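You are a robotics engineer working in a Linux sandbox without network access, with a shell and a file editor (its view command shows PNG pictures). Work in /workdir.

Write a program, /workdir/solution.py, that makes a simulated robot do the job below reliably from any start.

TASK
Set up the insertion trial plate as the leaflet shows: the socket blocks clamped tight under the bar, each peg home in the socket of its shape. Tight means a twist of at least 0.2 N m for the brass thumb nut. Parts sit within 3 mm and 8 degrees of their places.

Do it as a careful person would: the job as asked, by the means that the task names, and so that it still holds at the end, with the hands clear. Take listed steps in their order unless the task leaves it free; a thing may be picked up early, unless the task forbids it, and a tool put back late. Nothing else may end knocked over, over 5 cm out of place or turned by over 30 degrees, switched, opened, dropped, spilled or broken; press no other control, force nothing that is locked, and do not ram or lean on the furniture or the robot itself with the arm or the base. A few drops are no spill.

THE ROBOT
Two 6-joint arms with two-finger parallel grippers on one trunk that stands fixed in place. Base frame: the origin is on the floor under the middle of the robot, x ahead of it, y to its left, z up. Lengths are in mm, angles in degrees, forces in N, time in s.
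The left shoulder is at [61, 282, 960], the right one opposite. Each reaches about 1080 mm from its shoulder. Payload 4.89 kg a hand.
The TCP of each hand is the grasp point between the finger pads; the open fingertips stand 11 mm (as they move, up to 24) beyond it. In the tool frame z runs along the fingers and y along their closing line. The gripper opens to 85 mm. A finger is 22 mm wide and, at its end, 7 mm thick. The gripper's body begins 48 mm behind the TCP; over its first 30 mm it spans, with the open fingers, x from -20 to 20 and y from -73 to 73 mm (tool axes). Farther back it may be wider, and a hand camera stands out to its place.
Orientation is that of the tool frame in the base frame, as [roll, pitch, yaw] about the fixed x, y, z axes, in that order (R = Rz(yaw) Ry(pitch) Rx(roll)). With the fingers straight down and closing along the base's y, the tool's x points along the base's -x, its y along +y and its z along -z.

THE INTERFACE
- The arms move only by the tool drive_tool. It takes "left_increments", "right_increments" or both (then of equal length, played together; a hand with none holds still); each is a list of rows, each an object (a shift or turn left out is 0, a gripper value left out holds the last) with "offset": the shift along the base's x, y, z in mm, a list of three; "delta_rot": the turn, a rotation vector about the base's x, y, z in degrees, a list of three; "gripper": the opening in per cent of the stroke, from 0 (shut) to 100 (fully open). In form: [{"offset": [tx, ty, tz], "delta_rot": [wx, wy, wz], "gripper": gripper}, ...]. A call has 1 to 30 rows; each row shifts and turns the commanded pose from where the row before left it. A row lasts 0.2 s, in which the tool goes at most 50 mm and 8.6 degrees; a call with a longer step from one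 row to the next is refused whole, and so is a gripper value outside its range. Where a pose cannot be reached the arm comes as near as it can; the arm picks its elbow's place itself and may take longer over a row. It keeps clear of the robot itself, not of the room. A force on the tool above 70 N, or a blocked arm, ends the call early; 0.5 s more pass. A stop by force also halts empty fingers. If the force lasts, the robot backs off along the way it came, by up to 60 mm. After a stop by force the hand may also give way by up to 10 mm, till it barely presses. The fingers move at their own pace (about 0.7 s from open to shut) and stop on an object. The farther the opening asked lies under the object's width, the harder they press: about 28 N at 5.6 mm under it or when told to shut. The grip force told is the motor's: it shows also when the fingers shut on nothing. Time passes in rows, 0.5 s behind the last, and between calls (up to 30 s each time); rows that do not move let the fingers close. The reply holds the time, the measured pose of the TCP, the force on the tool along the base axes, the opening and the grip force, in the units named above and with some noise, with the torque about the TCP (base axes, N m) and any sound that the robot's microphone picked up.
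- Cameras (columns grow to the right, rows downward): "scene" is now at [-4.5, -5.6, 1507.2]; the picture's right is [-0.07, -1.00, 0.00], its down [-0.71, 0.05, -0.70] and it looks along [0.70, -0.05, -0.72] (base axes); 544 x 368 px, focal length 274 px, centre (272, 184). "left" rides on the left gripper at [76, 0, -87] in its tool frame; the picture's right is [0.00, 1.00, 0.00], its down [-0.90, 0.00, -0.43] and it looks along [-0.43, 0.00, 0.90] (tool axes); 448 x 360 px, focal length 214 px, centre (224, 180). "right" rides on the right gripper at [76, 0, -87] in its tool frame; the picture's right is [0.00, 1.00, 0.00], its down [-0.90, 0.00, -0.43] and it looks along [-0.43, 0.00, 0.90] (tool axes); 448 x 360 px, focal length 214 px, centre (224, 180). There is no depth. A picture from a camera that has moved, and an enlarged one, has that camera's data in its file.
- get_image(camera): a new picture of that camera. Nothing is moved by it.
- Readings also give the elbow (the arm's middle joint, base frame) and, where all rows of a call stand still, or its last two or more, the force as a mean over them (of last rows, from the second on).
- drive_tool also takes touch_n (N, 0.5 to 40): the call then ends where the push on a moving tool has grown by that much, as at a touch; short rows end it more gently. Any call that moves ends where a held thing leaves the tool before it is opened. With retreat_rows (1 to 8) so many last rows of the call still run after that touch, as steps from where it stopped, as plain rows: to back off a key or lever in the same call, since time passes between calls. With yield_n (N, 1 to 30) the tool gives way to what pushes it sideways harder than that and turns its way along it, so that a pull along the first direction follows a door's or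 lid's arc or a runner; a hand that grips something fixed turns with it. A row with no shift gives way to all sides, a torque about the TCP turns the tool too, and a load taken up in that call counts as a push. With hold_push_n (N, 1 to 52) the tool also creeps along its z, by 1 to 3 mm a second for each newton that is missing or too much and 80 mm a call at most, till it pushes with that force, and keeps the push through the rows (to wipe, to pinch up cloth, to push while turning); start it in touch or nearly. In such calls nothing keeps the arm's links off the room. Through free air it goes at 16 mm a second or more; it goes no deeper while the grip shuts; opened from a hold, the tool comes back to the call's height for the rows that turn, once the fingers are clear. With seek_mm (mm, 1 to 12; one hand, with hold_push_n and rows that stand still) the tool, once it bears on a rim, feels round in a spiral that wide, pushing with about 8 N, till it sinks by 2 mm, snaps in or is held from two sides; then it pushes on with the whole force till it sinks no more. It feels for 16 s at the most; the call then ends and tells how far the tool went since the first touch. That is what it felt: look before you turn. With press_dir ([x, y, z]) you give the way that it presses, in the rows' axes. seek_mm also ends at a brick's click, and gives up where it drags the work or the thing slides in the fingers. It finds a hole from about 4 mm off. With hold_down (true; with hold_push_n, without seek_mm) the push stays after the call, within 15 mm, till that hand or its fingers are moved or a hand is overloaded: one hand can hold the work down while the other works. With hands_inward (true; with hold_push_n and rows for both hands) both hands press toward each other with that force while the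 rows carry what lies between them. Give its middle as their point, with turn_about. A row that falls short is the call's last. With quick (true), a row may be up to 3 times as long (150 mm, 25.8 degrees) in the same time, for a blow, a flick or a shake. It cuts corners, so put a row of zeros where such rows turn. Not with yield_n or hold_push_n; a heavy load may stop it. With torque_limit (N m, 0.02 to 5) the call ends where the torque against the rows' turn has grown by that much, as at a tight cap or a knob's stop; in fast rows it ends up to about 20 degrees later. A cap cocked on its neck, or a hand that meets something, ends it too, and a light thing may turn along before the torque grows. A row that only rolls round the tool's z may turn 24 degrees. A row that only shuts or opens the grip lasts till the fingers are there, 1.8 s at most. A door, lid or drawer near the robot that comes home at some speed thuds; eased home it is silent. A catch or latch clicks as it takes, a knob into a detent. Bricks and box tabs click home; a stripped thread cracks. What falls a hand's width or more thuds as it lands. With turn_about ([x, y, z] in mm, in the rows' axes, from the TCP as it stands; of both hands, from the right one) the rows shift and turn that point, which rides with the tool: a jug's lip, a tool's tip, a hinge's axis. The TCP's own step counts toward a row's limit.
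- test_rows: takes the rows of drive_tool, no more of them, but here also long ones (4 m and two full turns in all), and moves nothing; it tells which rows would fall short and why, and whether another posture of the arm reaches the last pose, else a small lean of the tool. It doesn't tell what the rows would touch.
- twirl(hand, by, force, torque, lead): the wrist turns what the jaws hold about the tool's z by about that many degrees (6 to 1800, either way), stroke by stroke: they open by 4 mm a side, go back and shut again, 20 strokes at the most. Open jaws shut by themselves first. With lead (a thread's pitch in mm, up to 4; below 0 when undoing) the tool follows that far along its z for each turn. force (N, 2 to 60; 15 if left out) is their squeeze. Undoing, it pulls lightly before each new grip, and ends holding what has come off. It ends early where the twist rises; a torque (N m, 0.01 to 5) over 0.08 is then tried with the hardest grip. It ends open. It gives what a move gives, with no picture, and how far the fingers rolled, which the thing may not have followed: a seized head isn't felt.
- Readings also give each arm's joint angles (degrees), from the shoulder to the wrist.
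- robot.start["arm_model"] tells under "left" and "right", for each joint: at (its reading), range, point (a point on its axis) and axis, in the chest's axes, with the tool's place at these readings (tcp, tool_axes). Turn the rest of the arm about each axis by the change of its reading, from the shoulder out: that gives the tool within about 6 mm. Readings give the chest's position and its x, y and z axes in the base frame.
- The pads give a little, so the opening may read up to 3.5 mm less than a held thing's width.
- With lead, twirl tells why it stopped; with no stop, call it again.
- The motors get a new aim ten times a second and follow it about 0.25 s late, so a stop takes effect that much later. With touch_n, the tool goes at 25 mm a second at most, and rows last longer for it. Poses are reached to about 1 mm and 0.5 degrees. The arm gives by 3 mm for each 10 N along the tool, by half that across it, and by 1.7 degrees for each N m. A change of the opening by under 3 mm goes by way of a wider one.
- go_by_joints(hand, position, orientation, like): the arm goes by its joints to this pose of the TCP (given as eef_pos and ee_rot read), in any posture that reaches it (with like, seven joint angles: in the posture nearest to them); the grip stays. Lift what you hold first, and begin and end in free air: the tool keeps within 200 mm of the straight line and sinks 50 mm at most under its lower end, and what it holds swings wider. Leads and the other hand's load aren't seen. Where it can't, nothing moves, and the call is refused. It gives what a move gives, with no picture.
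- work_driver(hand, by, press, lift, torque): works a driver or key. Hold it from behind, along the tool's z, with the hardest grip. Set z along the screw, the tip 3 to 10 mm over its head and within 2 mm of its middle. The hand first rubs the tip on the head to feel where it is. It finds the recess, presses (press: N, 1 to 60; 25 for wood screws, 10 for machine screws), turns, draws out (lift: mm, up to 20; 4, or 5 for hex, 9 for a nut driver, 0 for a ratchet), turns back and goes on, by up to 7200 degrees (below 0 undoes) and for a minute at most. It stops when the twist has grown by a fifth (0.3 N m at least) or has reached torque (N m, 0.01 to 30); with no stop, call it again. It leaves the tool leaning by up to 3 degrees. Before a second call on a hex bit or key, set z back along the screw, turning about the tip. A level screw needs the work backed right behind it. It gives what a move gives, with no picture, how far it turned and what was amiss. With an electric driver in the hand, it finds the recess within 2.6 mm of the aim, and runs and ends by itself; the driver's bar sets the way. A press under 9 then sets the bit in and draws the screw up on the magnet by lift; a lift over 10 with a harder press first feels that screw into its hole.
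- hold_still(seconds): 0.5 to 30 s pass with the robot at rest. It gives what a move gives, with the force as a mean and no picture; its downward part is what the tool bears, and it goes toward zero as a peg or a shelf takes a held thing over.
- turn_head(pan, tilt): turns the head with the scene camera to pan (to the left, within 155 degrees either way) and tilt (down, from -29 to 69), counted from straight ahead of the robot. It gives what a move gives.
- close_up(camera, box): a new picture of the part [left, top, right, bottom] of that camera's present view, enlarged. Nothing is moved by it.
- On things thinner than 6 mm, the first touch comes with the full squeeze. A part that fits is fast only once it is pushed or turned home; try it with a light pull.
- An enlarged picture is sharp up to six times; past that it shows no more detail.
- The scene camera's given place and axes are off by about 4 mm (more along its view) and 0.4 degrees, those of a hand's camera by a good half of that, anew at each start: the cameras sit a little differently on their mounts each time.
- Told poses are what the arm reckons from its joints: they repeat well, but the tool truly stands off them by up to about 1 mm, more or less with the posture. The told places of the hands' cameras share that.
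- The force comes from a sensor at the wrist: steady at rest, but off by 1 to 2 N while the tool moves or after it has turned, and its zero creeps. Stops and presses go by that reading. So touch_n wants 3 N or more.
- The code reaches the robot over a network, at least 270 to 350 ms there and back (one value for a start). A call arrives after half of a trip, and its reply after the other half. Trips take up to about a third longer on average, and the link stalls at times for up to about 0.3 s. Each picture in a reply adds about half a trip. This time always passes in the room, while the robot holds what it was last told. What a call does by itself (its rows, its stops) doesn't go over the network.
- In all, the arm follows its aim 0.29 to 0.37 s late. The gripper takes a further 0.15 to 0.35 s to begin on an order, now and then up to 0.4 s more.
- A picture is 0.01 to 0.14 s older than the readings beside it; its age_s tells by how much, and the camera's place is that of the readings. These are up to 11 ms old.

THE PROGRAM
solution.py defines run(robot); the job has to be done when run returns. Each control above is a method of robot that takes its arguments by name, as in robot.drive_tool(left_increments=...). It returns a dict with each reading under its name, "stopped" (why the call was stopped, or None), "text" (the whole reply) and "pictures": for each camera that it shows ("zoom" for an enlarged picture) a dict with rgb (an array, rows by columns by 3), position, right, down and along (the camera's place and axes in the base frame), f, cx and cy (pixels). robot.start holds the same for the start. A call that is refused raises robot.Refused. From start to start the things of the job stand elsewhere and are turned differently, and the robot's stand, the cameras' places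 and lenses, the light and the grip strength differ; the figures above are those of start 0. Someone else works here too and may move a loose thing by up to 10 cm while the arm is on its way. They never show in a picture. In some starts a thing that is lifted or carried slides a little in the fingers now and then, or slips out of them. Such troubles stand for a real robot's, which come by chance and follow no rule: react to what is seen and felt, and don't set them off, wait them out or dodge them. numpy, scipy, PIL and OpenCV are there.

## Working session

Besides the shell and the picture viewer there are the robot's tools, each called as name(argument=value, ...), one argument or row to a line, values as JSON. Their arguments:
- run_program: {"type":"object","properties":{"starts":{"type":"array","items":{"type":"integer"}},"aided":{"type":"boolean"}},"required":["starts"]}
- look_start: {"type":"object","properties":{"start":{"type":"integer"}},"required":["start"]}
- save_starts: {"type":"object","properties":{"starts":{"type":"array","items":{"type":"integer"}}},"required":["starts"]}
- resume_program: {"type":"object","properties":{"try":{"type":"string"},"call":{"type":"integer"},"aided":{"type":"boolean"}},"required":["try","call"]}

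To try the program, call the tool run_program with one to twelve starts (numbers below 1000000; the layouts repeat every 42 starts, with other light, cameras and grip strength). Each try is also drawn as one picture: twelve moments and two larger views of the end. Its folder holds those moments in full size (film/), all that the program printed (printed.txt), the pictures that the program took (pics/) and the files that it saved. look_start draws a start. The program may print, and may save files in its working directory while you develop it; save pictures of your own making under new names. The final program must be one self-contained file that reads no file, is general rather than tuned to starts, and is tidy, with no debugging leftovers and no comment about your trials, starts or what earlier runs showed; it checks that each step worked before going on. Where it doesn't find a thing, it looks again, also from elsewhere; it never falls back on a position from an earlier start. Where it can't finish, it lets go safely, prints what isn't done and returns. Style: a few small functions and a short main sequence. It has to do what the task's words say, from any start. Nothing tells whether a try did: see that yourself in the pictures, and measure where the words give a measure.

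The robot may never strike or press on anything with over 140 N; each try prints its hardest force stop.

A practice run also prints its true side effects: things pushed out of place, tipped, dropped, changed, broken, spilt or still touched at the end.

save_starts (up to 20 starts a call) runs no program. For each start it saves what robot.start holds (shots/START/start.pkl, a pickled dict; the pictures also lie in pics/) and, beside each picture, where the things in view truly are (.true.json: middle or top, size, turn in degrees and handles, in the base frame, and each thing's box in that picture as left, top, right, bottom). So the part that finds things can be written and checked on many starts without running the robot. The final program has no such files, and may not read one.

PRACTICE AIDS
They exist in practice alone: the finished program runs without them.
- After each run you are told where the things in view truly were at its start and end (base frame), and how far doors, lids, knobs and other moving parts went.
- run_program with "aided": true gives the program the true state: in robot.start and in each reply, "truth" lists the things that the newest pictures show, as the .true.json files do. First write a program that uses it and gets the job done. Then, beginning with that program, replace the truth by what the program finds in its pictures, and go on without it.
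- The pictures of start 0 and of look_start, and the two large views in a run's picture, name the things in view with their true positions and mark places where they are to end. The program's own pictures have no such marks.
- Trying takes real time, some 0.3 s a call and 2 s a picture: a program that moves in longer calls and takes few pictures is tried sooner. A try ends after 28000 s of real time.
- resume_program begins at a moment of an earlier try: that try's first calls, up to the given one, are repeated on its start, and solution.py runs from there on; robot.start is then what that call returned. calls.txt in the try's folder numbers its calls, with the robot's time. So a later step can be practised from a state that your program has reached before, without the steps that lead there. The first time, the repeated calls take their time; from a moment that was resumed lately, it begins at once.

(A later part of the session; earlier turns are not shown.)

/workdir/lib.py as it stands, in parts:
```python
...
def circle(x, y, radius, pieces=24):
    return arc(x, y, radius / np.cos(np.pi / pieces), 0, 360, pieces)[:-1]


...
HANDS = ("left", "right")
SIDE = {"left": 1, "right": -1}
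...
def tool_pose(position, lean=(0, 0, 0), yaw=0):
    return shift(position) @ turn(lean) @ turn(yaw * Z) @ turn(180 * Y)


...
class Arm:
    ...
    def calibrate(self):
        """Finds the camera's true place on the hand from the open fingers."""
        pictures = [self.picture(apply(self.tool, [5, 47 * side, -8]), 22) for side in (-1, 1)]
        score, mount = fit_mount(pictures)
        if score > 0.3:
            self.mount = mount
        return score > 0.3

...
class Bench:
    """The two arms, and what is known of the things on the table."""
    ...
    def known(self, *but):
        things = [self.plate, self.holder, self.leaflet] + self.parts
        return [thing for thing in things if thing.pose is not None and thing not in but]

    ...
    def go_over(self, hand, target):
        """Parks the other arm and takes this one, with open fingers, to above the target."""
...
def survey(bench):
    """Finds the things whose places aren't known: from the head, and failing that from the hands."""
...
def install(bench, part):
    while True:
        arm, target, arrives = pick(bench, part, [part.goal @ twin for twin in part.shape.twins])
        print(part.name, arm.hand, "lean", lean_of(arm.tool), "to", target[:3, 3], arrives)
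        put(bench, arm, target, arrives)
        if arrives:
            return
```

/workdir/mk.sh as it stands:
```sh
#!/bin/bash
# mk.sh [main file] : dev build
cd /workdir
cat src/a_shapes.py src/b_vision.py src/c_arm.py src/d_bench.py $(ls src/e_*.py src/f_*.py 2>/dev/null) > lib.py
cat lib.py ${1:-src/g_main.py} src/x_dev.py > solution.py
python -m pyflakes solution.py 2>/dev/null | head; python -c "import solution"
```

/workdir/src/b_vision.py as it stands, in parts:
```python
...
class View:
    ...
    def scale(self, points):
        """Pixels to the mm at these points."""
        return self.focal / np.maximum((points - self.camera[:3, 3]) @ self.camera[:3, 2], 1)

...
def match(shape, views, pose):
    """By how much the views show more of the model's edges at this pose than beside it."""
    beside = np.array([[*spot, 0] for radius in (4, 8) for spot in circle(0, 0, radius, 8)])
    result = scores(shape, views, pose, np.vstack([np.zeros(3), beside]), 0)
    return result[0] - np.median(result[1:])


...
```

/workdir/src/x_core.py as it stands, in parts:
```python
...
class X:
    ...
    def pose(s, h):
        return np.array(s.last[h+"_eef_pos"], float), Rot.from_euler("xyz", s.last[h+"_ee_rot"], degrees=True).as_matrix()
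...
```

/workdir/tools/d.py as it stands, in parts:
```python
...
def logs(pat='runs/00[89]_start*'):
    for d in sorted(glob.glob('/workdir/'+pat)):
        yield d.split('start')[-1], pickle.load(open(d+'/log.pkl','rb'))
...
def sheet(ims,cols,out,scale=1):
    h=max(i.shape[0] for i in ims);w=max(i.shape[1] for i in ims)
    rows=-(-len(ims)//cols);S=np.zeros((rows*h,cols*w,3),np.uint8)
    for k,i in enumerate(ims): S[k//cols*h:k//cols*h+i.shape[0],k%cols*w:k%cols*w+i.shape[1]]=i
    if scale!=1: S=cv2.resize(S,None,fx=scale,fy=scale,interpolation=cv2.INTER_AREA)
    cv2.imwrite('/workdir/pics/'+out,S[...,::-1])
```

```bash
cd /workdir && cat src/e_plan.py src/f_work.py src/g_main.py src/x_dev.py tools/d.py
```

```text
# ------------------------------------------------------------------ choosing grasps

MOVE_COST = 10.0    # of one more picking up and putting down
DEPTHS = {10: 0.0, 4: 0.9, 0: 2.5}      # the cost of fingertips that reach so far past a grip's point
MARGINS = {1: np.inf, 2: 3.0, 3: 1.0, 5: 0.6, 9: 0.4}   # the cost of coming nearer than so many mm


@dataclass(eq=False)
class Grasp:
    tool: np.ndarray    # in the part's frame
    width: float
    cost: float = 0.0


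@cache
def grasps_of(shape):
    """All grasps: each grip of the shape, either way round, at each tilt and depth."""
    tilts = np.array([4, 8, 12, *range(18, 180, 7)])
    grasps = {}
    for (point, closing, width), twin, side in product(shape.grips, shape.twins, (1, -1)):
        for tilt, depth in product([0, *tilts, *-tilts, 180], DEPTHS):
            along = apply(turn(tilt * closing), -Z)
            tool = twin @ frame(point - along * (fingertip(width) - depth), side * closing, along)
            grasps[tuple(np.round(tool, 1).flat)] = Grasp(tool, width, DEPTHS[depth])
    return [grasp for grasp in grasps.values()
            if all(solid.distance(apply(grasp.tool, hand_points(grasp.width))).min() > 1.5 for solid in shape.solids)]


class Relief:
    """The height of the things on the table, in cells of 1 mm."""
    CORNER, SIZE = np.array([400, -900]), np.array([900, 1800])

    def __init__(self, things):
        self.heights = np.full(self.SIZE, TABLE_Z, np.float32)
        for thing in things:
            for solid in thing.shape.solids:
                cells = self.cells(apply(thing.pose, solid.corners))
                (x0, y0), (x1, y1) = cells.min(0), cells.max(0) + 1
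                feet = grid(np.arange(x0, x1), np.arange(y0, y1), [TABLE_Z]) + [*self.CORNER, 0]
                enter, leave = solid.crossing(*(apply(inv(thing.pose), feet + z * Z) for z in (0, 500)))
                patch = self.heights[x0:x1, y0:y1]
                patch[:] = np.maximum(patch, (TABLE_Z + 500 * leave * (enter < leave)).reshape(patch.shape))
        self.padded = {margin: cv2.dilate(self.heights, disc(margin)) + margin for margin in MARGINS}
        self.costs = {}

    def cells(self, points):
        return np.clip(points[..., :2] - self.CORNER + 0.5, 0, self.SIZE - 1).astype(int)

    def cost(self, tool, width):
        """The cost of the hand coming as near to the things as it does at this pose."""
        key = (width, *np.round(tool, 2).flat)
        if key not in self.costs:
            points = apply(tool, hand_points(width))
            cells = self.cells(points) @ [self.SIZE[1], 1]
            self.costs[key] = sum(cost for margin, cost in MARGINS.items()
                                  if (points[:, 2] < self.padded[margin].take(cells)).any())
        return self.costs[key]

    def free_spots(self, radius):
        """Places on the table where a part can be put down for a while, the best first."""
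        room = cv2.distanceTransform(np.uint8(self.heights <= TABLE_Z), cv2.DIST_L2, 5) - radius
        spots = grid(np.arange(640, 801, 20), span(440, 20), [TABLE_Z])
        room = room[tuple(self.cells(spots).T)]
        worth = np.where(room > 10, np.minimum(room, 60) - abs(spots - [700, 0, TABLE_Z]).sum(1) / 10, -np.inf)
        chosen = []
        while len(chosen) < 5 and np.isfinite(worth.max()):
            chosen.append(spots[worth.argmax()])
            worth[np.linalg.norm(spots - chosen[-1], axis=1) < 90] = -np.inf
        return chosen


def reach_costs(part, grasps, poses):
    """The cost of each grasp at each pose of the part, for each hand; infinite if out of reach."""
    tools = np.array(poses)[:, None] @ np.array([grasp.tool for grasp in grasps])
    lean = np.degrees(np.arccos(np.clip(-tools[..., 2, 2], -1, 1)))
    costs = []
    for hand in HANDS:
        length, _, _, twist = posture(hand, raised(tools, 40))
        cost = lean ** 2 / 250 + (twist / 120) ** 2 + np.maximum(length - 795, 0) / 10 + [g.cost for g in grasps]
        costs.append(np.where(reachable(hand, tools) & (length < ARM_LENGTH) & (lean < 56), cost, np.inf))
    return np.stack(costs, -1), lean


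def is_upright(shape, pose):
    return max((pose @ twin)[2, 2] for twin in shape.twins) > 0.98


def stopovers(relief, shape, attitudes):
    rests = [shape.resting(attitude) for attitude in attitudes]
    return [shift(spot) @ turn(yaw * Z) @ rest
            for rest in rests for spot in relief.free_spots(shape.radius(rest)) for yaw in range(0, 360, 30)]


def cheapest_route(costs, ends):
    """The cheapest chain of moves from pose 0, as (grasp, pose) indices, given the cost of
    each grasp at each pose and that of ending at each pose."""
    to_go, stages = ends, []
    for _ in range(3):
        onward = costs + to_go[:, None]
        through = costs + onward.min(0) + MOVE_COST
        stages.append((through.argmin(1), onward.argmin(0)))
        to_go = np.minimum(ends, through.min(1))
    route, pose = [], 0
    for best_grasp, best_pose in reversed(stages if np.isfinite(to_go[0]) else []):
        if not np.isfinite(ends[pose]):
            route.append((best_grasp[pose], best_pose[best_grasp[pose]]))
            pose = route[-1][1]
    return route


def plan_move(bench, part, goals):
    """The next move on the part's way to one of the goals, as (hand, grasp, pose, whether
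    that is a goal), or None. A part is put down on the way if one grasp can't do it all."""
    attitudes = [np.eye(4)] + ([] if is_upright(part.shape, part.pose) else part.shape.fallen)
    relief = Relief(bench.known(part))
    poses = [part.pose] + goals + stopovers(relief, part.shape, attitudes)
    ends = np.full(len(poses), np.inf)
    ends[1:1 + len(goals)] = [angle_between(part.pose, goal) / 90 for goal in goals]
    grasps = grasps_of(part.shape)
    costs, lean = reach_costs(part, grasps, poses)
    if part.shape is NUT and goals[0][2, 3] > TABLE_Z + 5:
        costs[np.isfinite(ends)] += 4 * lean[np.isfinite(ends), :, None]    # it is to be twirled
    checked = set()
    while route := cheapest_route(costs.reshape(len(poses), -1), ends):
        unchecked = {0, *(index for _, index in route)} - checked
        if not unchecked:
            (grasp, hand), index = divmod(route[0][0], 2), route[0][1]
            return HANDS[hand], grasps[grasp], poses[index], len(route) == 1
        for index in unchecked:
            for k in np.flatnonzero(np.isfinite(costs[index]).any(1)):
                costs[index, k] += relief.cost(poses[index] @ grasps[k].tool, grasps[k].width)
        checked |= unchecked
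    return None

# ------------------------------------------------------------------ handling parts


def is_near(part, pose, other, distance, angle):
    other = part.shape.nearest_twin(other, pose)
    return (np.linalg.norm(part.shape.middle(pose) - part.shape.middle(other)) < distance
            and angle_between(pose, other) < angle)


def look_at(bench, arm, part, pose, margin):
    radius = np.linalg.norm(np.ptp(part.shape.corners, axis=0)) / 2
    return arm.look(part.shape.middle(pose), min(radius + margin, 150), bench.known(part, part.seat))


def look_again(bench, arm, part, radius):
    """Renews the pose of a part that should lie under the hand."""
    view = look_at(bench, arm, part, part.pose, radius + 12)
    attitude = shift(-part.pose[:3, 3]) @ part.pose
    score, pose = find(part.shape, [view], bench.spots_around(part.middle, radius), [attitude])
    if score < GOOD_MATCH:
        part.pose = None
        raise Mishap(f"the {part.name} isn't where it was")
    part.pose = part.shape.nearest_twin(pose, part.pose)


def lower(arm, tool, step=5.0):
    """Goes down to this pose, which should be free."""
    stopped = arm.move([tool], step, touch_n=7)
    if stopped and arm.tool[2, 3] > tool[2, 3] + 2:
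        raise Mishap(f"the {arm.hand} hand met something: {stopped}")


def pick(bench, part, goals):
    """Takes up the part. Returns the arm, the part's next pose, and whether that is a goal."""
    planned = None
    while planned is None or not is_near(part, planned, part.pose, 2.5, 4):
        planned, move = part.pose, plan_move(bench, part, goals)
        if move is None:
            raise Mishap(f"no grasp takes the {part.name} where it has to go")
        hand, grasp, target, arrives = move
        arm = bench.go_over(hand, part.pose @ grasp.tool)
        look_again(bench, arm, part, 10)
    arm.set_opening(grasp.width + 2 * GAP)
    lower(arm, raised(part.pose @ grasp.tool, 32))
    score, pose = settle(part.shape, [look_at(bench, arm, part, part.pose, 10)], part.pose)
    if score < 0.6 * GOOD_MATCH:
        raise Mishap(f"the {part.name} has moved")
    part.pose = pose
    lower(arm, pose @ grasp.tool)
    arm.set_opening(0)
    if not -4.5 < arm.opening - grasp.width < 2.5:
        raise Mishap(f"the fingers missed the {part.name}")
    arm.load, arm.load_pose, part.pose = part, inv(grasp.tool), None
    return arm, target, arrives


def check_hold(bench, arm):
    """Renews the pose of the held part in the fingers, where it may have slid. Returns the view."""
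    part, expected = arm.load, arm.tool @ arm.load_pose
    view = look_at(bench, arm, part, expected, 25)
    pads = arm.tool @ shift(0, 0, 12)
    same = fit(part.shape, [view], arm.tool @ arm.load_pose, pads, (1.2, 0.6, 1.2, 0.4, 1.2, 0.4))
    slid = fit(part.shape, [view], arm.tool @ arm.load_pose, pads, (9, 0.6, 9, 0.4, 14, 0.4))
    score, pose = slid if slid[0] > same[0] + 0.04 else same
    arm.load_pose = inv(arm.tool) @ pose
    view.cover(part.shape.solids, pose)
    return view


def put(bench, arm, target, fitting):
    """Takes the held part to the target and lets go; if fitting, that is in its seat."""
    part = arm.load
    bench.travel(arm, target @ inv(arm.load_pose))
    check_hold(bench, arm)
    lower(arm, raised(target, fitting * part.depth + 7) @ inv(arm.load_pose))
    view = check_hold(bench, arm)
    if fitting:
        seat = part.seat
        score, pose = fit(seat.shape, [view], seat.pose, shift(target[:3, 3]), (1.5, 1.5, 1, 0.1, 0.1, 0.6))
        target = pose @ inv(seat.pose) @ target
    tool = target @ inv(arm.load_pose)
    arm.move([raised(tool, fitting * part.depth + 3), raised(tool, -3)], 2.5, touch_n=8)
    print("  inserted", part.name, (arm.tool - tool)[:3, 3], arm.force)
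    if part.shape is NUT and fitting:
        raise SystemExit
    arm.set_opening(arm.opening + 2 * GAP)
    arm.load, part.pose = None, target
    bench.go_over(arm.hand, arm.tool)
    look_again(bench, arm, part, 6)
    print("  rests", part.name, (part.pose - target)[:3, 3], rotvec_between(target, part.pose))


def install(bench, part):
    while True:
        arm, target, arrives = pick(bench, part, [part.goal @ twin for twin in part.shape.twins])
        print(part.name, arm.hand, "lean", lean_of(arm.tool), "to", target[:3, 3], arrives)
        put(bench, arm, target, arrives)
        if arrives:
            return

def run(robot):
    bench = Bench(robot)
    for hand in HANDS:
        bench.go_over(hand, tool_pose([720, 200 * SIDE[hand], 900])).calibrate()
    survey(bench)
    for t in bench.known(): print(t.name,t.middle)
    for part in bench.blocks + [bench.bar] + bench.pegs + bench.nuts:
        install(bench, part)

# ---- dev instrumentation
import pickle as _pk, time as _tm
np.set_printoptions(precision=2, suppress=True, linewidth=200)
_N=[0]; _LOG=[]
def _draw(view, items, text):
    im=view.rgb.astype(np.uint8).copy(); im[view.clear<140]//=2
    for shape,pose,c in items:
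        p,n=visible_edges(shape,pose,view)
        for q in view.project(p[view.lookup(p)[2]]):
            if abs(q).max()<5000: cv2.circle(im,(int(q[0]*16),int(q[1]*16)),10,c,-1,cv2.LINE_AA,4)
    cv2.putText(im,text,(3,13),0,.45,(0,0,0),3); cv2.putText(im,text,(3,13),0,.45,(255,255,0),1)
    _N[0]+=1; cv2.imwrite("d%03d.jpg"%_N[0],im[...,::-1]); return _N[0]
def _name(shape):
    for k,v in [*BLOCKS.items(),*PEGS.items(),("bar",BAR),("nut",NUT),("plate",PLATE),("holder",HOLDER)]:
        if v is shape: return k
_depth=[0]
def _wrap(fn):
    def inner(shape,views,*a,**k):
        _depth[0]+=1
        try: s,p=fn(shape,views,*a,**k)
        finally: _depth[0]-=1
        if _depth[0]==0:
            n=_draw(views[0],[(shape,p,(255,0,0))],"%d %s %s %.2f"%(_N[0]+1,fn.__name__,_name(shape),s))
            d="" if fn.__name__=="find" else "d %s %s"%((p-a[0])[:3,3],rotvec_between(a[0],p))
            print("   [%d] %s %s %.2f"%(n,fn.__name__,_name(shape),s),p[:3,3],rotvec_between(np.eye(4),p),d)
        return s,p
    return inner
fit,settle,find=_wrap(fit),_wrap(settle),_wrap(find)
class _Spy:
    def __init__(s,r): s._r=r; s.start=r.start; s.Refused=r.Refused; s.n=0
    def __getattr__(s,k):
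        f=getattr(s._r,k)
        def call(**a):
            r=f(**a); s.n+=1
            if k in("close_up","get_image"): _LOG.append((s.n,_N[0],a,r["pictures"]))
            h=a.get("hand") or ("left" if "left_increments" in a else "right" if "right_increments" in a else None)
            opt={x:y for x,y in a.items() if not x.endswith("increments")}
            if h and(opt or r.get("stopped")):
                print("  #%d t%.0f %s %s"%(s.n,r["t"],k,opt),np.array(r[h+"_eef_pos"]),"F",np.array(r[h+"_force"]),"o",r[h+"_opening"],"STOP:",r.get("stopped"))
                if k!="drive_tool" or "seek_mm" in a: print("     ",[l for l in r["text"].split("\n") if not l.startswith(("left_","right_","chest","head","t:"))])
            if "sound" in r and r["sound"]: print("  #%d sound"%s.n,r["sound"])
            return r
        return call
_run=run
def run(robot):
    t=_tm.process_time()
    try: _run(_Spy(robot))
    finally:
        print("cpu %.0f s"%(_tm.process_time()-t)); _pk.dump(_LOG,open("log.pkl","wb"))
import sys,pickle,glob,time
sys.path.insert(0,'/workdir')
import numpy as np, cv2
from lib import *
np.set_printoptions(precision=2,suppress=True,linewidth=160)
def logs(pat='runs/00[89]_start*'):
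    for d in sorted(glob.glob('/workdir/'+pat)):
        yield d.split('start')[-1], pickle.load(open(d+'/log.pkl','rb'))
def draw(view,items,img=None,k=1):
    im=view.rgb.astype(np.uint8).copy() if img is None else img
    if img is None and k!=1: im=cv2.resize(im,None,fx=k,fy=k,interpolation=cv2.INTER_CUBIC)
    for shape,pose,*c in items:
        p,n=visible_edges(shape,pose,view)
        for q in (view.project(p)+.5)*k-.5:
            if abs(q).max()<5000: cv2.circle(im,(int(q[0]*16),int(q[1]*16)),10,c[0] if c else (255,0,0),-1,cv2.LINE_AA,4)
    return im
def label(im,t):
    im=np.ascontiguousarray(im); cv2.putText(im,t,(3,13),0,.45,(0,0,0),3); cv2.putText(im,t,(3,13),0,.45,(255,255,0),1); return im
def sheet(ims,cols,out,scale=1):
    h=max(i.shape[0] for i in ims);w=max(i.shape[1] for i in ims)
    rows=-(-len(ims)//cols);S=np.zeros((rows*h,cols*w,3),np.uint8)
    for k,i in enumerate(ims): S[k//cols*h:k//cols*h+i.shape[0],k%cols*w:k%cols*w+i.shape[1]]=i
    if scale!=1: S=cv2.resize(S,None,fx=scale,fy=scale,interpolation=cv2.INTER_AREA)
    cv2.imwrite('/workdir/pics/'+out,S[...,::-1])
```

```bash
cd /workdir && ls runs/011_start0 | head -100 | tr '\n' ' '; head -c 5000 runs/011_start0/printed.txt
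```

```text
calls.txt d001.jpg d002.jpg d003.jpg d004.jpg d005.jpg d006.jpg d007.jpg d008.jpg d009.jpg d010.jpg d011.jpg d012.jpg d013.jpg d014.jpg d015.jpg d016.jpg d017.jpg d018.jpg d019.jpg d020.jpg d021.jpg d022.jpg d023.jpg d024.jpg d025.jpg d026.jpg d027.jpg d028.jpg d029.jpg d030.jpg d031.jpg d032.jpg d033.jpg d034.jpg d035.jpg d036.jpg d037.jpg d038.jpg d039.jpg d040.jpg d041.jpg d042.jpg d043.jpg d044.jpg d045.jpg d046.jpg d047.jpg d048.jpg d049.jpg d050.jpg d051.jpg d052.jpg d053.jpg d054.jpg d055.jpg d056.jpg d057.jpg d058.jpg d059.jpg d060.jpg d061.jpg d062.jpg d063.jpg d064.jpg film film.png log.pkl pics printed.txt solution.py    [1] settle plate 0.30 [ 836.65 -100.68  752.56] [-0.02 -0.03 -0.15] d [ 0.65 -0.68  0.56] [-0.02 -0.03 -0.15]
   [2] find red 0.45 [669.08 229.77 739.37] [  0.01   0.03 -25.97] 
   [3] find green 0.44 [887.4  160.32 739.7 ] [  0.03  -0.01 123.03] 
   [4] find yellow 0.36 [915.7  -24.15 741.23] [  0.02  -0.01 -87.05] 
   [5] find purple 0.44 [934.43 265.17 739.76] [   0.02    0.01 -153.32] 
   [6] find bar 0.16 [ 699.95 -123.01  740.  ] [-0.03  0.   80.38] 
   [7] find bar 0.12 [698.57 563.15 739.96] [  0.     0.01 178.63] 
   [8] find holder 0.17 [ 882.48 -449.26  739.39] [ 0.02  0.03 92.21] 
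   [9] find nut 0.35 [ 592.95 -186.29  740.2 ] [ 0.  0. -0.] 
   [10] find nut 0.35 [ 654.85 -332.1   739.32] [-0.    0.01  0.  ] 
   [11] find arch 0.48 [ 660.59 -461.41  741.75] [ 0.01  0.03 12.59] 
   [12] find oval 0.24 [ 660.48 -463.24  739.04] [-0.   -0.   67.93] 
   [13] find keystone 0.28 [ 663.37 -462.05  739.91] [ 0.01 -0.02 83.88] 
   [14] find diamond 0.26 [ 660.85 -460.98  740.92] [ 0.02  0.01 50.93] 
   [15] find arch 0.36 [ 804.28 -298.28  740.09] [ -0.     0.01 -88.24] 
   [16] find oval 0.22 [ 804.64 -298.57  740.63] [  0.    -0.03 141.34] 
   [17] find keystone 0.42 [ 803.36 -299.51  741.96] [-0.02  0.01 -4.73] 
   [18] find diamond 0.52 [ 803.73 -299.54  741.2 ] [  0.02   0.04 139.44] 
   [19] find arch 0.32 [ 883.58 -522.22  740.54] [ 0.02 -0.   64.33] 
   [20] find oval 0.50 [ 885.27 -524.1   742.65] [  0.05   0.07 140.15] 
   [21] find keystone 0.26 [ 886.48 -520.36  739.59] [ -0.02   0.02 126.76] 
   [22] find diamond 0.20 [ 877.88 -540.85  739.36] [  0.01   0.01 142.14] 
   [23] find arch 0.22 [797.    50.02 751.16] [  0.    -0.   -95.84] 
   [24] find oval 0.16 [799.14  52.03 751.89] [ 0.01 -0.01 12.77] 
   [25] find keystone 0.26 [802.74  50.52 752.48] [ 0.02 -0.01 -3.12] 
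   [26] find diamond 0.22 [800.16  50.72 751.79] [  0.    -0.01 143.25] 
   [27] find arch 0.31 [ 803.72 -364.82  740.64] [  0.03  -0.03 159.6 ] 
   [28] find oval 0.21 [ 802.67 -364.06  739.38] [-0.   -0.   90.49] 
   [29] find keystone 0.52 [ 804.67 -365.37  740.92] [ 0.01  0.04 82.27] 
   [30] find diamond 0.33 [ 805.   -365.24  740.56] [ 0.01  0.02 45.49] 
   [31] find holder 0.16 [ 882.61 -449.23  739.58] [ 0.02  0.03 92.15] 
plate [ 836.66 -100.68  764.05]
leaflet [1122.26  -35.82  816.06]
red block [673.9  239.66 756.37]
green block [878.18 154.32 756.7 ]
yellow block [926.68 -23.59 758.23]
purple block [939.37 255.34 756.76]
left nut [ 592.95 -186.29  747.7 ]
right nut [ 654.86 -332.1   746.82]
arch peg [ 661.49 -462.3   771.75]
oval peg [ 885.3  -524.08  772.65]
keystone peg [ 804.35 -364.28  770.92]
diamond peg [ 803.75 -299.53  771.2 ]
   [32] find red 0.51 [669.12 228.37 741.54] [ -0.01   0.03 -26.33] 
   [33] find red 0.52 [669.17 228.38 741.4 ] [  0.     0.03 -26.21] 
  #78 t208 drive_tool {'touch_n': 7} [669.7 228.3 808.1] F [ 0.2  0.2 -0.3] o 50.2 STOP: None
   [34] settle red 0.50 [669.28 228.7  741.36] [ -0.03   0.04 -26.26] d [ 0.11  0.33 -0.04] [-0.03  0.02 -0.05]
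  #80 t211 drive_tool {'touch_n': 7} [669.8 228.3 775.7] F [0.  0.1 0.2] o 50.2 STOP: None
red block right lean [ 0.4  -0.31  0.  ] to [829.91  -4.66 746.52] True
   [35] fit red 0.41 [829.03  -4.   831.57] [ -0.87   1.   -89.76] d [-0.13 -0.04 -0.67] [ 0.02  0.94 -0.  ]
   [36] fit red 0.42 [829.02  -4.01 831.56] [ -0.92   1.05 -89.75] d [-0.14 -0.04 -0.67] [0.02 1.   0.01]
  #84 t222 drive_tool {'touch_n': 7} [829.6  -4.5 794.8] F [-0.2  0.2 -0.9] o 39.9 STOP: None
   [37] fit red 0.42 [829.36  -4.27 759.91] [ -0.1    0.22 -90.29] d [-0.36 -0.01  0.23] [ 0.03  0.36 -0.01]
   [38] fit red 0.42 [829.32  -4.28 759.95] [ -0.12   0.23 -90.29] d [-0.4  -0.01  0.27] [ 0.03  0.38 -0.01]
   [39] fit plate 0.49 [ 836.64 -100.37  752.64] [-0.03 -0.03 -0.12] d [-0.01  0.3   0.08] [-0.   -0.    0.03]
  #86 t226 drive_tool {'touch_n': 8} [830.1  -4.4 781.9] F [-0.8 -0.7  4.1] o 39.9 STOP: None
  inserted red block [ 0.59 -0.14  0.24] [-0.8 -0.7  4.1]
   [40] find red 0.41 [829.46  -4.52 747.48] [  0.02  -0.06 -90.25] 
  rests red block [-0.39 -0.16  0.89] [-0.   -0.02 -0.13]
   [41] find green 0.47 [887.26 160.18 739.5 ] [  0.02  -0.02 122.58] 
  #95 t250 drive_tool {'touch_n': 7} [888.  160.9 806.6] F [-0.2 -0.3  0.4] o 50.5 STOP: None
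   [42] settle green 0.43 [887.54 160.34 739.4 ] [ -0.01  -0.08 122.79] d [ 0.28  0.16 -0.1 ] [ 0.03 -0.04  0.21]
  #97 t253 drive_tool {'touch_n': 7} [888.6 160.7 774.1] F [-0.1  0.6 -0.1] o 50.5 STOP: None
green block left lean [-1.84  3.22  0.  ] to [829.74 -68.66 746.54] True
   [43] fit green 0.35 [830.43 -69.52 830.79] [ -0.57   0.42 -90.3 ] d [ 0.64  0.03 -0.12] [ 0.09  0.49 -0.05]
   [44] fit green 0.35 [830.49 -69.53 830.7 ] [ -0.61   0.45 -90.28] d [ 0.7   0.02 -0.21] [ 0.09  0.54 -0.03]
  #101 t267 drive_tool {'touch_n': 7} [827.5 -67.9 794.5] F [-0.2  0.  -1.1] o 39.9 STOP: None
   [45] fit green 0.41 [829.31 -67.7  758.95] [  0.49   0.27 -89.83] d [-0.12 -0.05  0.05] [ 0.08  0.12 -0.03]
   [46] fit green 0.41
```

```bash
cd /workdir && python -c "
import sys;sys.path.insert(0,'tools')
from d import *
ims=[cv2.imread('runs/011_start0/d%03d.jpg'%k)[...,::-1] for k in (6,7,8,31,23,1)]
sheet(ims,3,'a.png')"
```

```text
(no output)
```

View /workdir/pics/a.png

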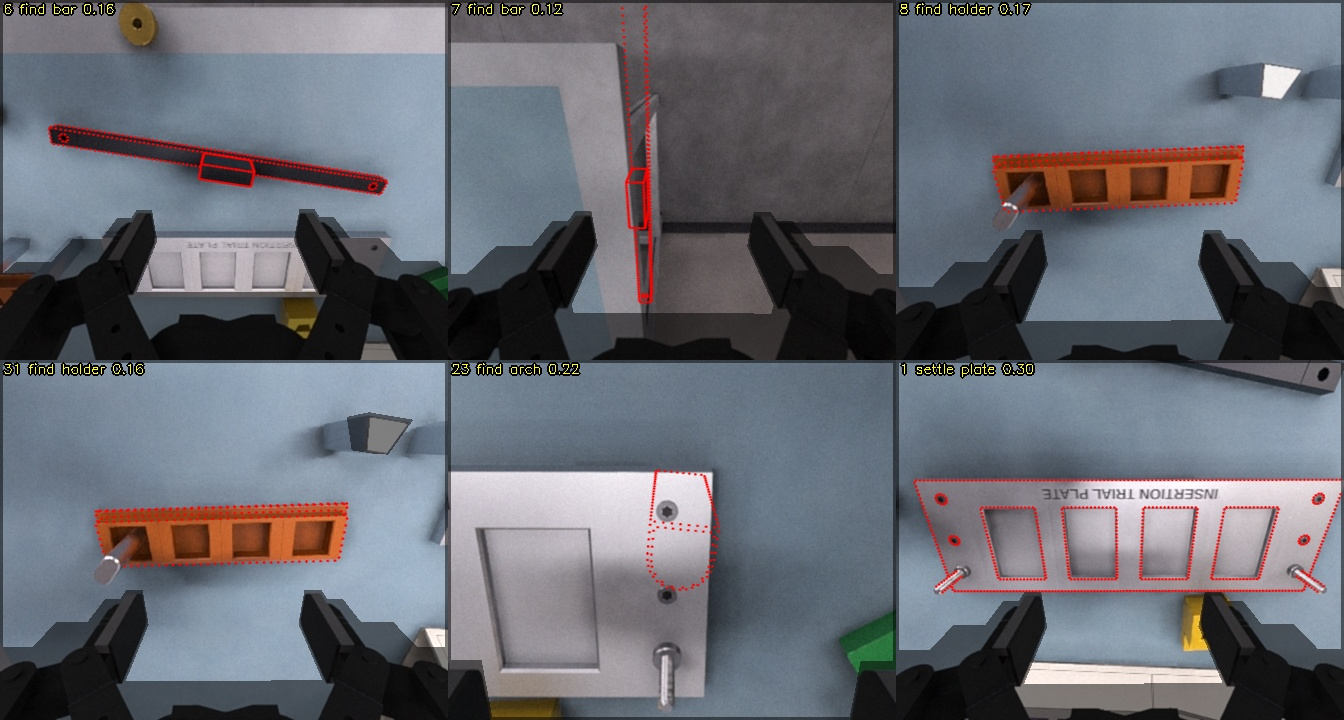

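```bash
cd /workdir && cat tools/t_find.py && python - <<'E'
import sys;sys.path.insert(0,'tools')
from d import *
for s,L in logs():
    print(s,len(L),[ (e['tag'],e['cam'][0]) for e in L][:40] if s=='43' else '')
    if s=='43':
        print(L[0].keys()); print(L[0]['truth'][:3] if isinstance(L[0]['truth'],list) else L[0]['truth'])
E
```

```text
from d import *
import os
def model(t):
    n=t['name'].split()
    return BLOCKS[n[0]] if 'block' in n else PEGS[n[0]] if 'peg' in n else BAR if 'bar' in n else NUT
def mounts(s,L):
    f=f'/tmp/mount{s}.pkl'
    if not os.path.exists(f): pickle.dump({h:fit_mount([e['pic'] for e in L if e['cam']==h and e['tag']=='pad'])[1] for h in HANDS},open(f,'wb'))
    return pickle.load(open(f,'rb'))
def hview(e,M): return View(e['pic'],told_camera(e['pic'])@inv(MOUNT)@M[e['cam']])
if __name__=='__main__':
  ims=[]
  for s,L in logs():
    if s not in sys.argv[2:]: continue
    M=mounts(s,L)
    for e in L:
        if e['tag']!='part' or sys.argv[1] not in e['truth']['name']: continue
        t=e['truth'];sh=model(t);v=hview(e,M)
        t0=time.time()
        sc,P=find(sh,[v],np.array(t['centre'])+[4,-3,0],10,[np.eye(4)],[0,4,6] if 'peg' in t['name'] else [0])
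        c=apply(P,sh.corners);c=(c.min(0)+c.max(0))/2 if 'block' not in t['name'] else apply(P,[0,11,17])
        yaw=np.degrees(np.arctan2(P[1,0],P[0,0]))
        print(s,t['name'][:14].ljust(14),'%.2f'%sc,c-t['centre'],'%.1f'%((yaw-t['yaw']+180)%360-180),'%.1fs'%(time.time()-t0))
        ims.append(label(draw(v,[(sh,P)]),'%s %s %.2f'%(s,t['name'],sc)))
  sheet(ims,4,'a.png',.8)
0 25 
43 25 [('scene', 's'), ('survey', 's'), ('survey', 's'), ('survey', 's'), ('full', 'l'), ('pads', 'l'), ('pad', 'l'), ('pad', 'l'), ('full', 'l'), ('part', 'l'), ('part', 'l'), ('part', 'l'), ('full', 'r'), ('pads', 'r'), ('pad', 'r'), ('pad', 'r'), ('full', 'r'), ('part', 'r'), ('part', 'r'), ('part', 'r'), ('part', 'r'), ('part', 'r'), ('part', 'r'), ('part', 'r'), ('part', 'r')]
dict_keys(['tag', 'cam', 'pic', 'truth'])
[{'name': 'red socket block', 'centre': [647.0, 205.0, 757.0], 'size': [40.0, 62.0, 34.0], 'yaw': 136.0, 'tilt': 0, 'foot_top_z': [740.0, 774.0]}, {'name': 'arch peg', 'centre': [895.0, -433.0, 770.0], 'size': [17.0, 18.0, 60.0], 'yaw': -76.0, 'tilt': 0, 'foot_top_z': [740.0, 800.0]}, {'name': 'green socket block', 'centre': [931.0, 127.0, 757.0], 'size': [40.0, 62.0, 34.0], 'yaw': -111.0, 'tilt': 0, 'foot_top_z': [740.0, 774.0]}]
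44 25 
45 25 
46 24 
47 25 
48 25 
49 25 
50 25 
51 25 
52 25 
53 25 
54 25 
```

```bash
cd /workdir && python - <<'E'
import re
p='src/b_vision.py';s=open(p).read()
s=s.replace("""    beside = np.array([[*spot, 0] for radius in (4, 8) for spot in circle(0, 0, radius, 8)])
""","""    aside = max(4, 14 / views[0].scale(pose[:3, 3]))
    beside = np.array([[*spot, 0] for radius in (aside, 2 * aside) for spot in circle(0, 0, radius, 8)])
""")
open(p,'w').write(s)
E
cat > src/g_main.py <<'E'

def run(robot):
    bench = Bench(robot)
    for hand in HANDS:
        bench.go_over(hand, tool_pose([720, 200 * SIDE[hand], 900])).calibrate()
    survey(bench)
    for t in bench.known(): print(t.name,t.middle)
    for part in bench.blocks + [bench.bar] + bench.pegs + bench.nuts:
        install(bench, part)
E
./mk.sh
```

```text
(no output)
```

run_program(
  starts=[0],
)

```text
start 0: the program crashed; ended at 274 s after 104 calls; force stops 0; side effects: none; picture: runs/012_start0/film.png
truly, at the start (base frame, mm): red socket block middle [674.0, 239.0, 757.0], turned -26.0 degrees; arch peg middle [662.0, -461.0, 770.0], turned 11.0 degrees; green socket block middle [878.0, 154.0, 757.0], turned 123.0 degrees; yellow socket block middle [927.0, -23.0, 757.0], turned -87.0 degrees; keystone peg middle [805.0, -365.0, 770.0], turned 82.0 degrees; purple socket block middle [940.0, 255.0, 757.0], turned -153.0 degrees; diamond peg middle [804.0, -299.0, 770.0], turned 139.0 degrees; clamp bar middle [700.0, -123.0, 760.0], turned 81.0 degrees; brass thumb nut middle [593.0, -186.0, 747.0], turned -102.0 degrees; brass thumb nut middle [654.0, -332.0, 747.0], turned 22.0 degrees
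truly, at the end (base frame, mm): red socket block middle [841.0, -4.0, 763.0], turned -90.0 degrees; arch peg middle [662.0, -461.0, 770.0], turned 11.0 degrees; green socket block middle [841.0, -68.0, 763.0], turned -90.0 degrees; oval peg middle [885.0, -524.0, 774.0], turned -38.0 degrees; yellow socket block middle [841.0, -132.0, 763.0], turned -90.0 degrees; keystone peg middle [805.0, -365.0, 770.0], turned 82.0 degrees; purple socket block middle [944.0, 157.0, 757.0], turned -146.0 degrees; diamond peg middle [804.0, -299.0, 770.0], turned 139.0 degrees; clamp bar middle [700.0, -123.0, 760.0], turned 81.0 degrees; brass thumb nut middle [593.0, -186.0, 747.0], turned -102.0 degrees; brass thumb nut middle [654.0, -332.0, 747.0], turned 22.0 degrees; leaflet middle [1093.0, -28.0, 873.0], turned -94.0 degrees

   [47] settle yellow 0.43 [915.89 -24.03 740.93] [  0.09  -0.07 -86.93] d [ 0.08  0.25 -0.13] [ 0.01 -0.04  0.15]
  #88 t237 drive_tool {'touch_n': 7} [914.4 -25.3 775.3] F [-0.1  0.1 -0.1] o 50.5 STOP: None
yellow block right lean [  0.89 -12.27   0.  ] to [ 829.75 -132.68  746.46] True
   [48] fit yellow 0.50 [ 829.26 -132.54  831.06] [ -0.92   0.83 -90.34] d [-0.07 -0.01 -0.58] [-0.05  0.94  0.04]
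   [49] fit yellow 0.51 [ 829.07 -132.54  831.16] [ -1.03   0.92 -90.32] d [-0.27 -0.02 -0.48] [-0.06  1.06  0.05]
  #92 t248 drive_tool {'touch_n': 7} [ 826.5 -132.8  794. ] F [ 0.5  0.  -1.5] o 39.9 STOP: None
   [50] fit yellow 0.46 [ 829.3  -132.69  759.4 ] [  0.02  -0.15 -90.33] d [-0.15 -0.06  0.04] [-0.03  0.09  0.01]
   [51] fit yellow 0.46 [ 829.29 -132.69  759.41] [  0.02  -0.15 -90.33] d [-0.16 -0.06  0.05] [-0.03  0.1   0.01]
   [52] fit plate 0.50 [ 837.29 -100.41  752.57] [ 0.   -0.07 -0.2 ] d [0.46 0.28 0.1 ] [ 0.   -0.   -0.04]
  #94 t251 drive_tool {'touch_n': 8} [ 827.1 -132.3  783.4] F [-3.1 -0.6 -2. ] o 39.9 STOP: stopped in row 8 (right hand): the force on the tool changed by as much as was asked; the commanded pose now lies on the row's line, as far along as the tool got
  inserted yellow block [-0.    0.06  2.01] [-3.1 -0.6 -2. ]
   [53] find yellow 0.45 [ 829.28 -132.61  747.27] [  0.09  -0.08 -89.91] 
  rests yellow block [-0.9  -0.22  0.72] [-0.   -0.03  0.29]
   [54] find purple 0.51 [934.84 265.11 739.25] [   0.02    0.07 -153.16] 
  #103 t274 drive_tool {'touch_n': 7} [932.7 269.5 805.6] F [ 0.3  0.3 -0.1] o 50.5 STOP: None
   [55] settle purple 0.01 [935.47 265.8  739.41] [   0.02    0.08 -151.81] d [0.62 0.68 0.16] [0.   0.   1.35]
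cpu 31 s
Traceback (most recent call last):
  File "solution.py", line 1248, in run
    try: _run(_Spy(robot))
         ~~~~^^^^^^^^^^^^^
  File "solution.py", line 1200, in run
    install(bench, part)
    ~~~~~~~^^^^^^^^^^^^^
  File "solution.py", line 1187, in install
    arm, target, arrives = pick(bench, part, [part.goal @ twin for twin in part.shape.twins])
                           ~~~~^^^^^^^^^^^^^^^^^^^^^^^^^^^^^^^^^^^^^^^^^^^^^^^^^^^^^^^^^^^^^^
  File "solution.py", line 1139, in pick
    raise Mishap(f"the {part.name} has moved")
<run_path>.Mishap: the purple block has moved
```

```bash
cd /workdir && cat > src/g_main.py <<'E'

def run(robot):
    bench = Bench(robot)
    for hand in HANDS:
        bench.go_over(hand, tool_pose([720, 200 * SIDE[hand], 900])).calibrate()
    for part in bench.blocks + [bench.bar] + bench.pegs + bench.nuts:
        for _ in range(3):
            try:
                if part.pose is None:
                    survey(bench)
                    for t in bench.known(): print(t.name,t.middle)
                install(bench, part)
                break
            except Mishap as m:
                print("MISHAP", m)
                if any(arm.load for arm in bench.arms.values()): raise
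                part.pose = None
E
./mk.sh
```

```text
(no output)
```

run_program(
  starts=[0],
)

```text
start 0: the program ran to its end; ended at 602 s after 239 calls; force stops 0; side effects: clamp nut0 is still touched; picture: runs/013_start0/film.png
truly, at the start (base frame, mm): red socket block middle [674.0, 239.0, 757.0], turned -26.0 degrees; arch peg middle [662.0, -461.0, 770.0], turned 11.0 degrees; green socket block middle [878.0, 154.0, 757.0], turned 123.0 degrees; yellow socket block middle [927.0, -23.0, 757.0], turned -87.0 degrees; keystone peg middle [805.0, -365.0, 770.0], turned 82.0 degrees; purple socket block middle [940.0, 255.0, 757.0], turned -153.0 degrees; diamond peg middle [804.0, -299.0, 770.0], turned 139.0 degrees; clamp bar middle [700.0, -123.0, 760.0], turned 81.0 degrees; brass thumb nut middle [593.0, -186.0, 747.0], turned -102.0 degrees; brass thumb nut middle [654.0, -332.0, 747.0], turned 22.0 degrees
truly, at the end (base frame, mm): red socket block middle [841.0, -4.0, 763.0], turned -90.0 degrees; arch peg middle [831.0, -4.0, 784.0], turned -90.0 degrees; green socket block middle [841.0, -68.0, 763.0], turned -90.0 degrees; oval peg middle [830.0, -68.0, 784.0], turned -90.0 degrees; yellow socket block middle [841.0, -132.0, 763.0], turned -90.0 degrees; keystone peg middle [830.0, -132.0, 784.0], turned -90.0 degrees; purple socket block middle [841.0, -196.0, 763.0], turned -90.0 degrees; diamond peg middle [830.0, -196.0, 784.0], turned 90.0 degrees; clamp bar middle [864.0, -100.0, 780.0], turned 90.0 degrees; brass thumb nut middle [864.0, 46.0, 785.0], turned -103.0 degrees; brass thumb nut middle [654.0, -332.0, 747.0], turned 22.0 degrees; leaflet middle [1093.0, -28.0, 873.0], turned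 -94.0 degrees
drive_tool {'touch_n': 7} [ 804.1 -300.1  803. ] F [-0.2 -0.2 -0.4] o 26.4 STOP: None
diamond peg right lean [-0.  0.  0.] to [ 829.77 -195.86  753.93] True
   [106] fit diamond 0.60 [ 829.65 -195.77  831.81] [ 0.13 -0.19 89.95] d [ 0.11  0.17 -0.01] [ 0.26 -0.08  0.01]
   [107] fit diamond 0.60 [ 829.65 -195.78  831.77] [ 0.16 -0.19 89.95] d [ 0.11  0.16 -0.05] [ 0.27 -0.06  0.01]
  #220 t552 drive_tool {'touch_n': 7} [ 829.8 -196.1  849.1] F [ 0.4 -0.3 -1.4] o 16.5 STOP: None
   [108] fit diamond 0.60 [ 829.57 -195.82  786.97] [ 0.27 -0.23 89.53] d [-0.08  0.08 -0.03] [0.09 0.07 0.06]
   [109] fit diamond 0.59 [ 827.48 -192.81  786.07] [ 4.52 -1.   89.48] d [-2.17  3.08 -0.93] [3.3  2.27 0.07]
   [110] fit purple 0.42 [ 829.52 -196.05  746.64] [ -0.03   0.01 -90.16] d [-0.25 -0.18  0.71] [-0.  -0.   0.1]
  #222 t557 drive_tool {'touch_n': 8} [ 830.5 -196.3  817.1] F [-1.5  0.4  5.7] o 16.5 STOP: None
  inserted diamond peg [ 0.97 -0.41  0.02] [-1.5  0.4  5.7]
   [111] find diamond 0.49 [ 833.32 -200.39  746.08] [-0.    0.03 90.05] 
  rests diamond peg [ 3.8  -4.35 -8.56] [-0.   -0.01  0.21]
   [112] find nut 0.43 [ 593.32 -186.02  739.04] [-0.    0.01 -0.  ] 
  #231 t586 drive_tool {'touch_n': 7} [ 593.5 -185.8  798.8] F [-0.1 -0.8  0.3] o 34.6 STOP: None
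   [113] settle nut 0.36 [ 593.26 -186.11  739.25] [-0.01  0.03 -0.  ] d [-0.07 -0.09  0.21] [-0.01  0.01  0.  ]
  #233 t589 drive_tool {'touch_n': 7} [ 593.7 -187.   767.5] F [0.2 0.5 0.6] o 34.6 STOP: None
left nut left lean [ 0.19 -0.12  0.  ] to [864.11  45.53 772.48] True
   [114] fit nut 0.42 [863.37  45.89 830.47] [-0.27  0.67 -0.17] d [-0.22 -0.   -0.74] [-0.34  0.5   0.  ]
   [115] fit nut 0.41 [862.95  45.64 830.89] [-0.71  1.44 -0.16] d [-0.64 -0.26 -0.31] [-0.78  1.26  0.  ]
  #237 t598 drive_tool {'touch_n': 7} [864.   44.6 823. ] F [ 0.1 -0.7 -1.4] o 24.4 STOP: None
   [116] fit nut 0.45 [863.7   45.06 794.4 ] [-0.59  0.56 -0.65] d [-0.18 -0.03  0.12] [-0.3   0.44 -0.  ]
   [117] fit nut 0.45 [863.4   44.87 794.7 ] [-0.87  1.05 -0.65] d [-0.49 -0.21  0.43] [-0.58  0.93 -0.  ]
   [118] fit plate 0.43 [836.54 -99.66 751.95] [-0.03 -0.03 -0.21] d [-0.13  0.74 -0.6 ] [ 0.    0.   -0.03]
  #239 t602 drive_tool {'touch_n': 8} [863.9  45.9 805.9] F [0.7 0.8 1.5] o 24.4 STOP: stopped in row 11 (left hand): the force on the tool changed by as much as was asked; the commanded pose now lies on the row's line, as far along as the tool got
  inserted left nut [-0.09 -0.09  5.86] [0.7 0.8 1.5]
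cpu 80 s
```

```bash
cd /workdir && grep -nE "inserted|rests|MISHAP|lean|bar|STOP: s" runs/013_start0/printed.txt | cut -c1-170 | tail -62; tail -5 runs/013_start0/calls.txt | cut -c1-250
```

```text
6:   [6] find bar 0.44 [ 699.61 -123.24  739.99] [-0.03 -0.   80.38] 
37:bar [ 699.61 -123.23  759.97]
48:red block right lean [ 0.13 -0.18  0.  ] to [829.97  -4.38 746.49] True
55:  #60 t167 drive_tool {'touch_n': 8} [829.7  -4.3 784.1] F [ 0.1  0.  -0.9] o 39.9 STOP: stopped in row 8 (right hand): the force on the tool changed by as much as was
56:  inserted red block [ 0.26 -0.04  2.02] [ 0.1  0.  -0.9]
58:  rests red block [-0.15  0.37  0.36] [0.   0.02 0.05]
62:MISHAP the green block has moved
71:bar [ 699.61 -123.23  759.97]
82:green block left lean [  4.48 -10.81   0.  ] to [640.  49. 740.] False
89:  inserted green block [ 0.55 -0.31 -0.39] [0.1 0.5 2.9]
91:  rests green block [ 0.05  0.19 -0.67] [ 0.05 -0.    0.18]
96:green block right lean [ 0.1 -0.   0. ] to [829.77 -68.38 746.53] True
104:  inserted green block [ 0.13 -0.37 -0.22] [-1.1 -0.2  4.3]
106:  rests green block [-0.62  0.01  0.64] [ 0.   -0.02 -0.  ]
111:yellow block right lean [  0.83 -11.97   0.  ] to [ 829.57 -132.38  746.57] True
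119:  inserted yellow block [ 0.47 -0.24  0.2 ] [-1.2 -0.9  5.1]
121:  rests yellow block [-0.9   0.22  1.15] [ 0.   -0.04 -0.22]
126:purple block left lean [-22.21 -11.04   0.  ] to [ 829.37 -196.38  746.6 ] True
134:  inserted purple block [ 0.21 -0.33  0.25] [-0.1  0.2  3.3]
136:  rests purple block [-0.55 -0.31  0.63] [-0.    0.06 -0.25]
137:   [72] find bar 0.44 [ 699.63 -123.02  740.46] [-0.05  0.04 80.27] 
139:   [73] settle bar 0.43 [ 699.76 -123.34  741.33] [-0.05  0.04 80.27] d [ 0.14 -0.32  0.87] [-0.  0.  0.]
141:bar right lean [-0.35 -0.25  0.  ] to [ 863.66 -100.48  760.56] True
142:   [74] fit bar 0.29 [ 863.39 -100.71  832.95] [-0.64  0.79 89.64] d [ 0.07 -0.48  1.11] [-0.82 -0.12  0.05]
143:   [75] fit bar 0.30 [ 863.36 -102.64  830.32] [-2.1   2.27 89.64] d [ 0.04 -2.41 -1.51] [-2.69 -0.09  0.07]
145:   [76] fit bar 0.31 [ 863.57 -101.54  795.12] [-0.45 -0.09 89.61] d [ 0.1  -0.38  0.22] [-0.33  0.09 -0.  ]
146:   [77] fit bar 0.31 [ 863.5  -104.23  791.07] [-3.27  2.55 89.64] d [ 0.04 -3.06 -3.84] [-3.81 -0.01  0.05]
148:  #158 t416 drive_tool {'touch_n': 8} [ 864.7 -100.7  808.6] F [ 0.  -0.3  1.1] o 14.9 STOP: stopped in row 18 (right hand): the force on the tool changed by as much 
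149:  inserted bar [0.88 0.02 1.56] [ 0.  -0.3  1.1]
150:   [79] find bar 0.26 [864.59 -97.72 753.96] [-0.06  0.04 90.07] 
151:  rests bar [ 0.61  2.98 -6.97] [-0.02  0.01  0.19]
156:arch peg right lean [-0.16 -0.23  0.  ] to [829.88  -3.99 755.04] True
164:  inserted arch peg [ 0.29 -0.12  0.12] [-2.  -0.9  5.4]
166:  rests arch peg [ 6.49 -0.87 -9.7 ] [ -0.02  -0.02 -98.89]
171:oval peg right lean [-0.2 -0.1  0. ] to [829.61 -68.1  755.11] True
179:  inserted oval peg [ 0.79 -0.11 -0.81] [-1.2 -0.3  5. ]
181:  rests oval peg [ 0.17 -6.75 -9.77] [0.   0.03 5.6 ]
186:keystone peg right lean [ 0.32  0.16 -0.  ] to [ 828.97 -132.16  755.4 ] True
194:  inserted keystone peg [ 0.95 -0.37 -0.72] [-1.8  0.3  5.5]
196:  rests keystone peg [-0.14  5.   -7.83] [ 0.   -0.01  4.06]
201:diamond peg right lean [-0.  0.  0.] to [ 829.77 -195.86  753.93] True
209:  inserted diamond peg [ 0.97 -0.41  0.02] [-1.5  0.4  5.7]
211:  rests diamond peg [ 3.8  -4.35 -8.56] [-0.   -0.01  0.21]
216:left nut left lean [ 0.19 -0.12  0.  ] to [864.11  45.53 772.48] True
223:  #239 t602 drive_tool {'touch_n': 8} [863.9  45.9 805.9] F [0.7 0.8 1.5] o 24.4 STOP: stopped in row 11 (left hand): the force on the tool changed by as much as was 
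224:  inserted left nut [-0.09 -0.09  5.86] [0.7 0.8 1.5]
235 594.5 s drive_tool
236 594.8 s close_up
237 598.2 s drive_tool
238 598.5 s close_up
239 602.2 s drive_tool
```

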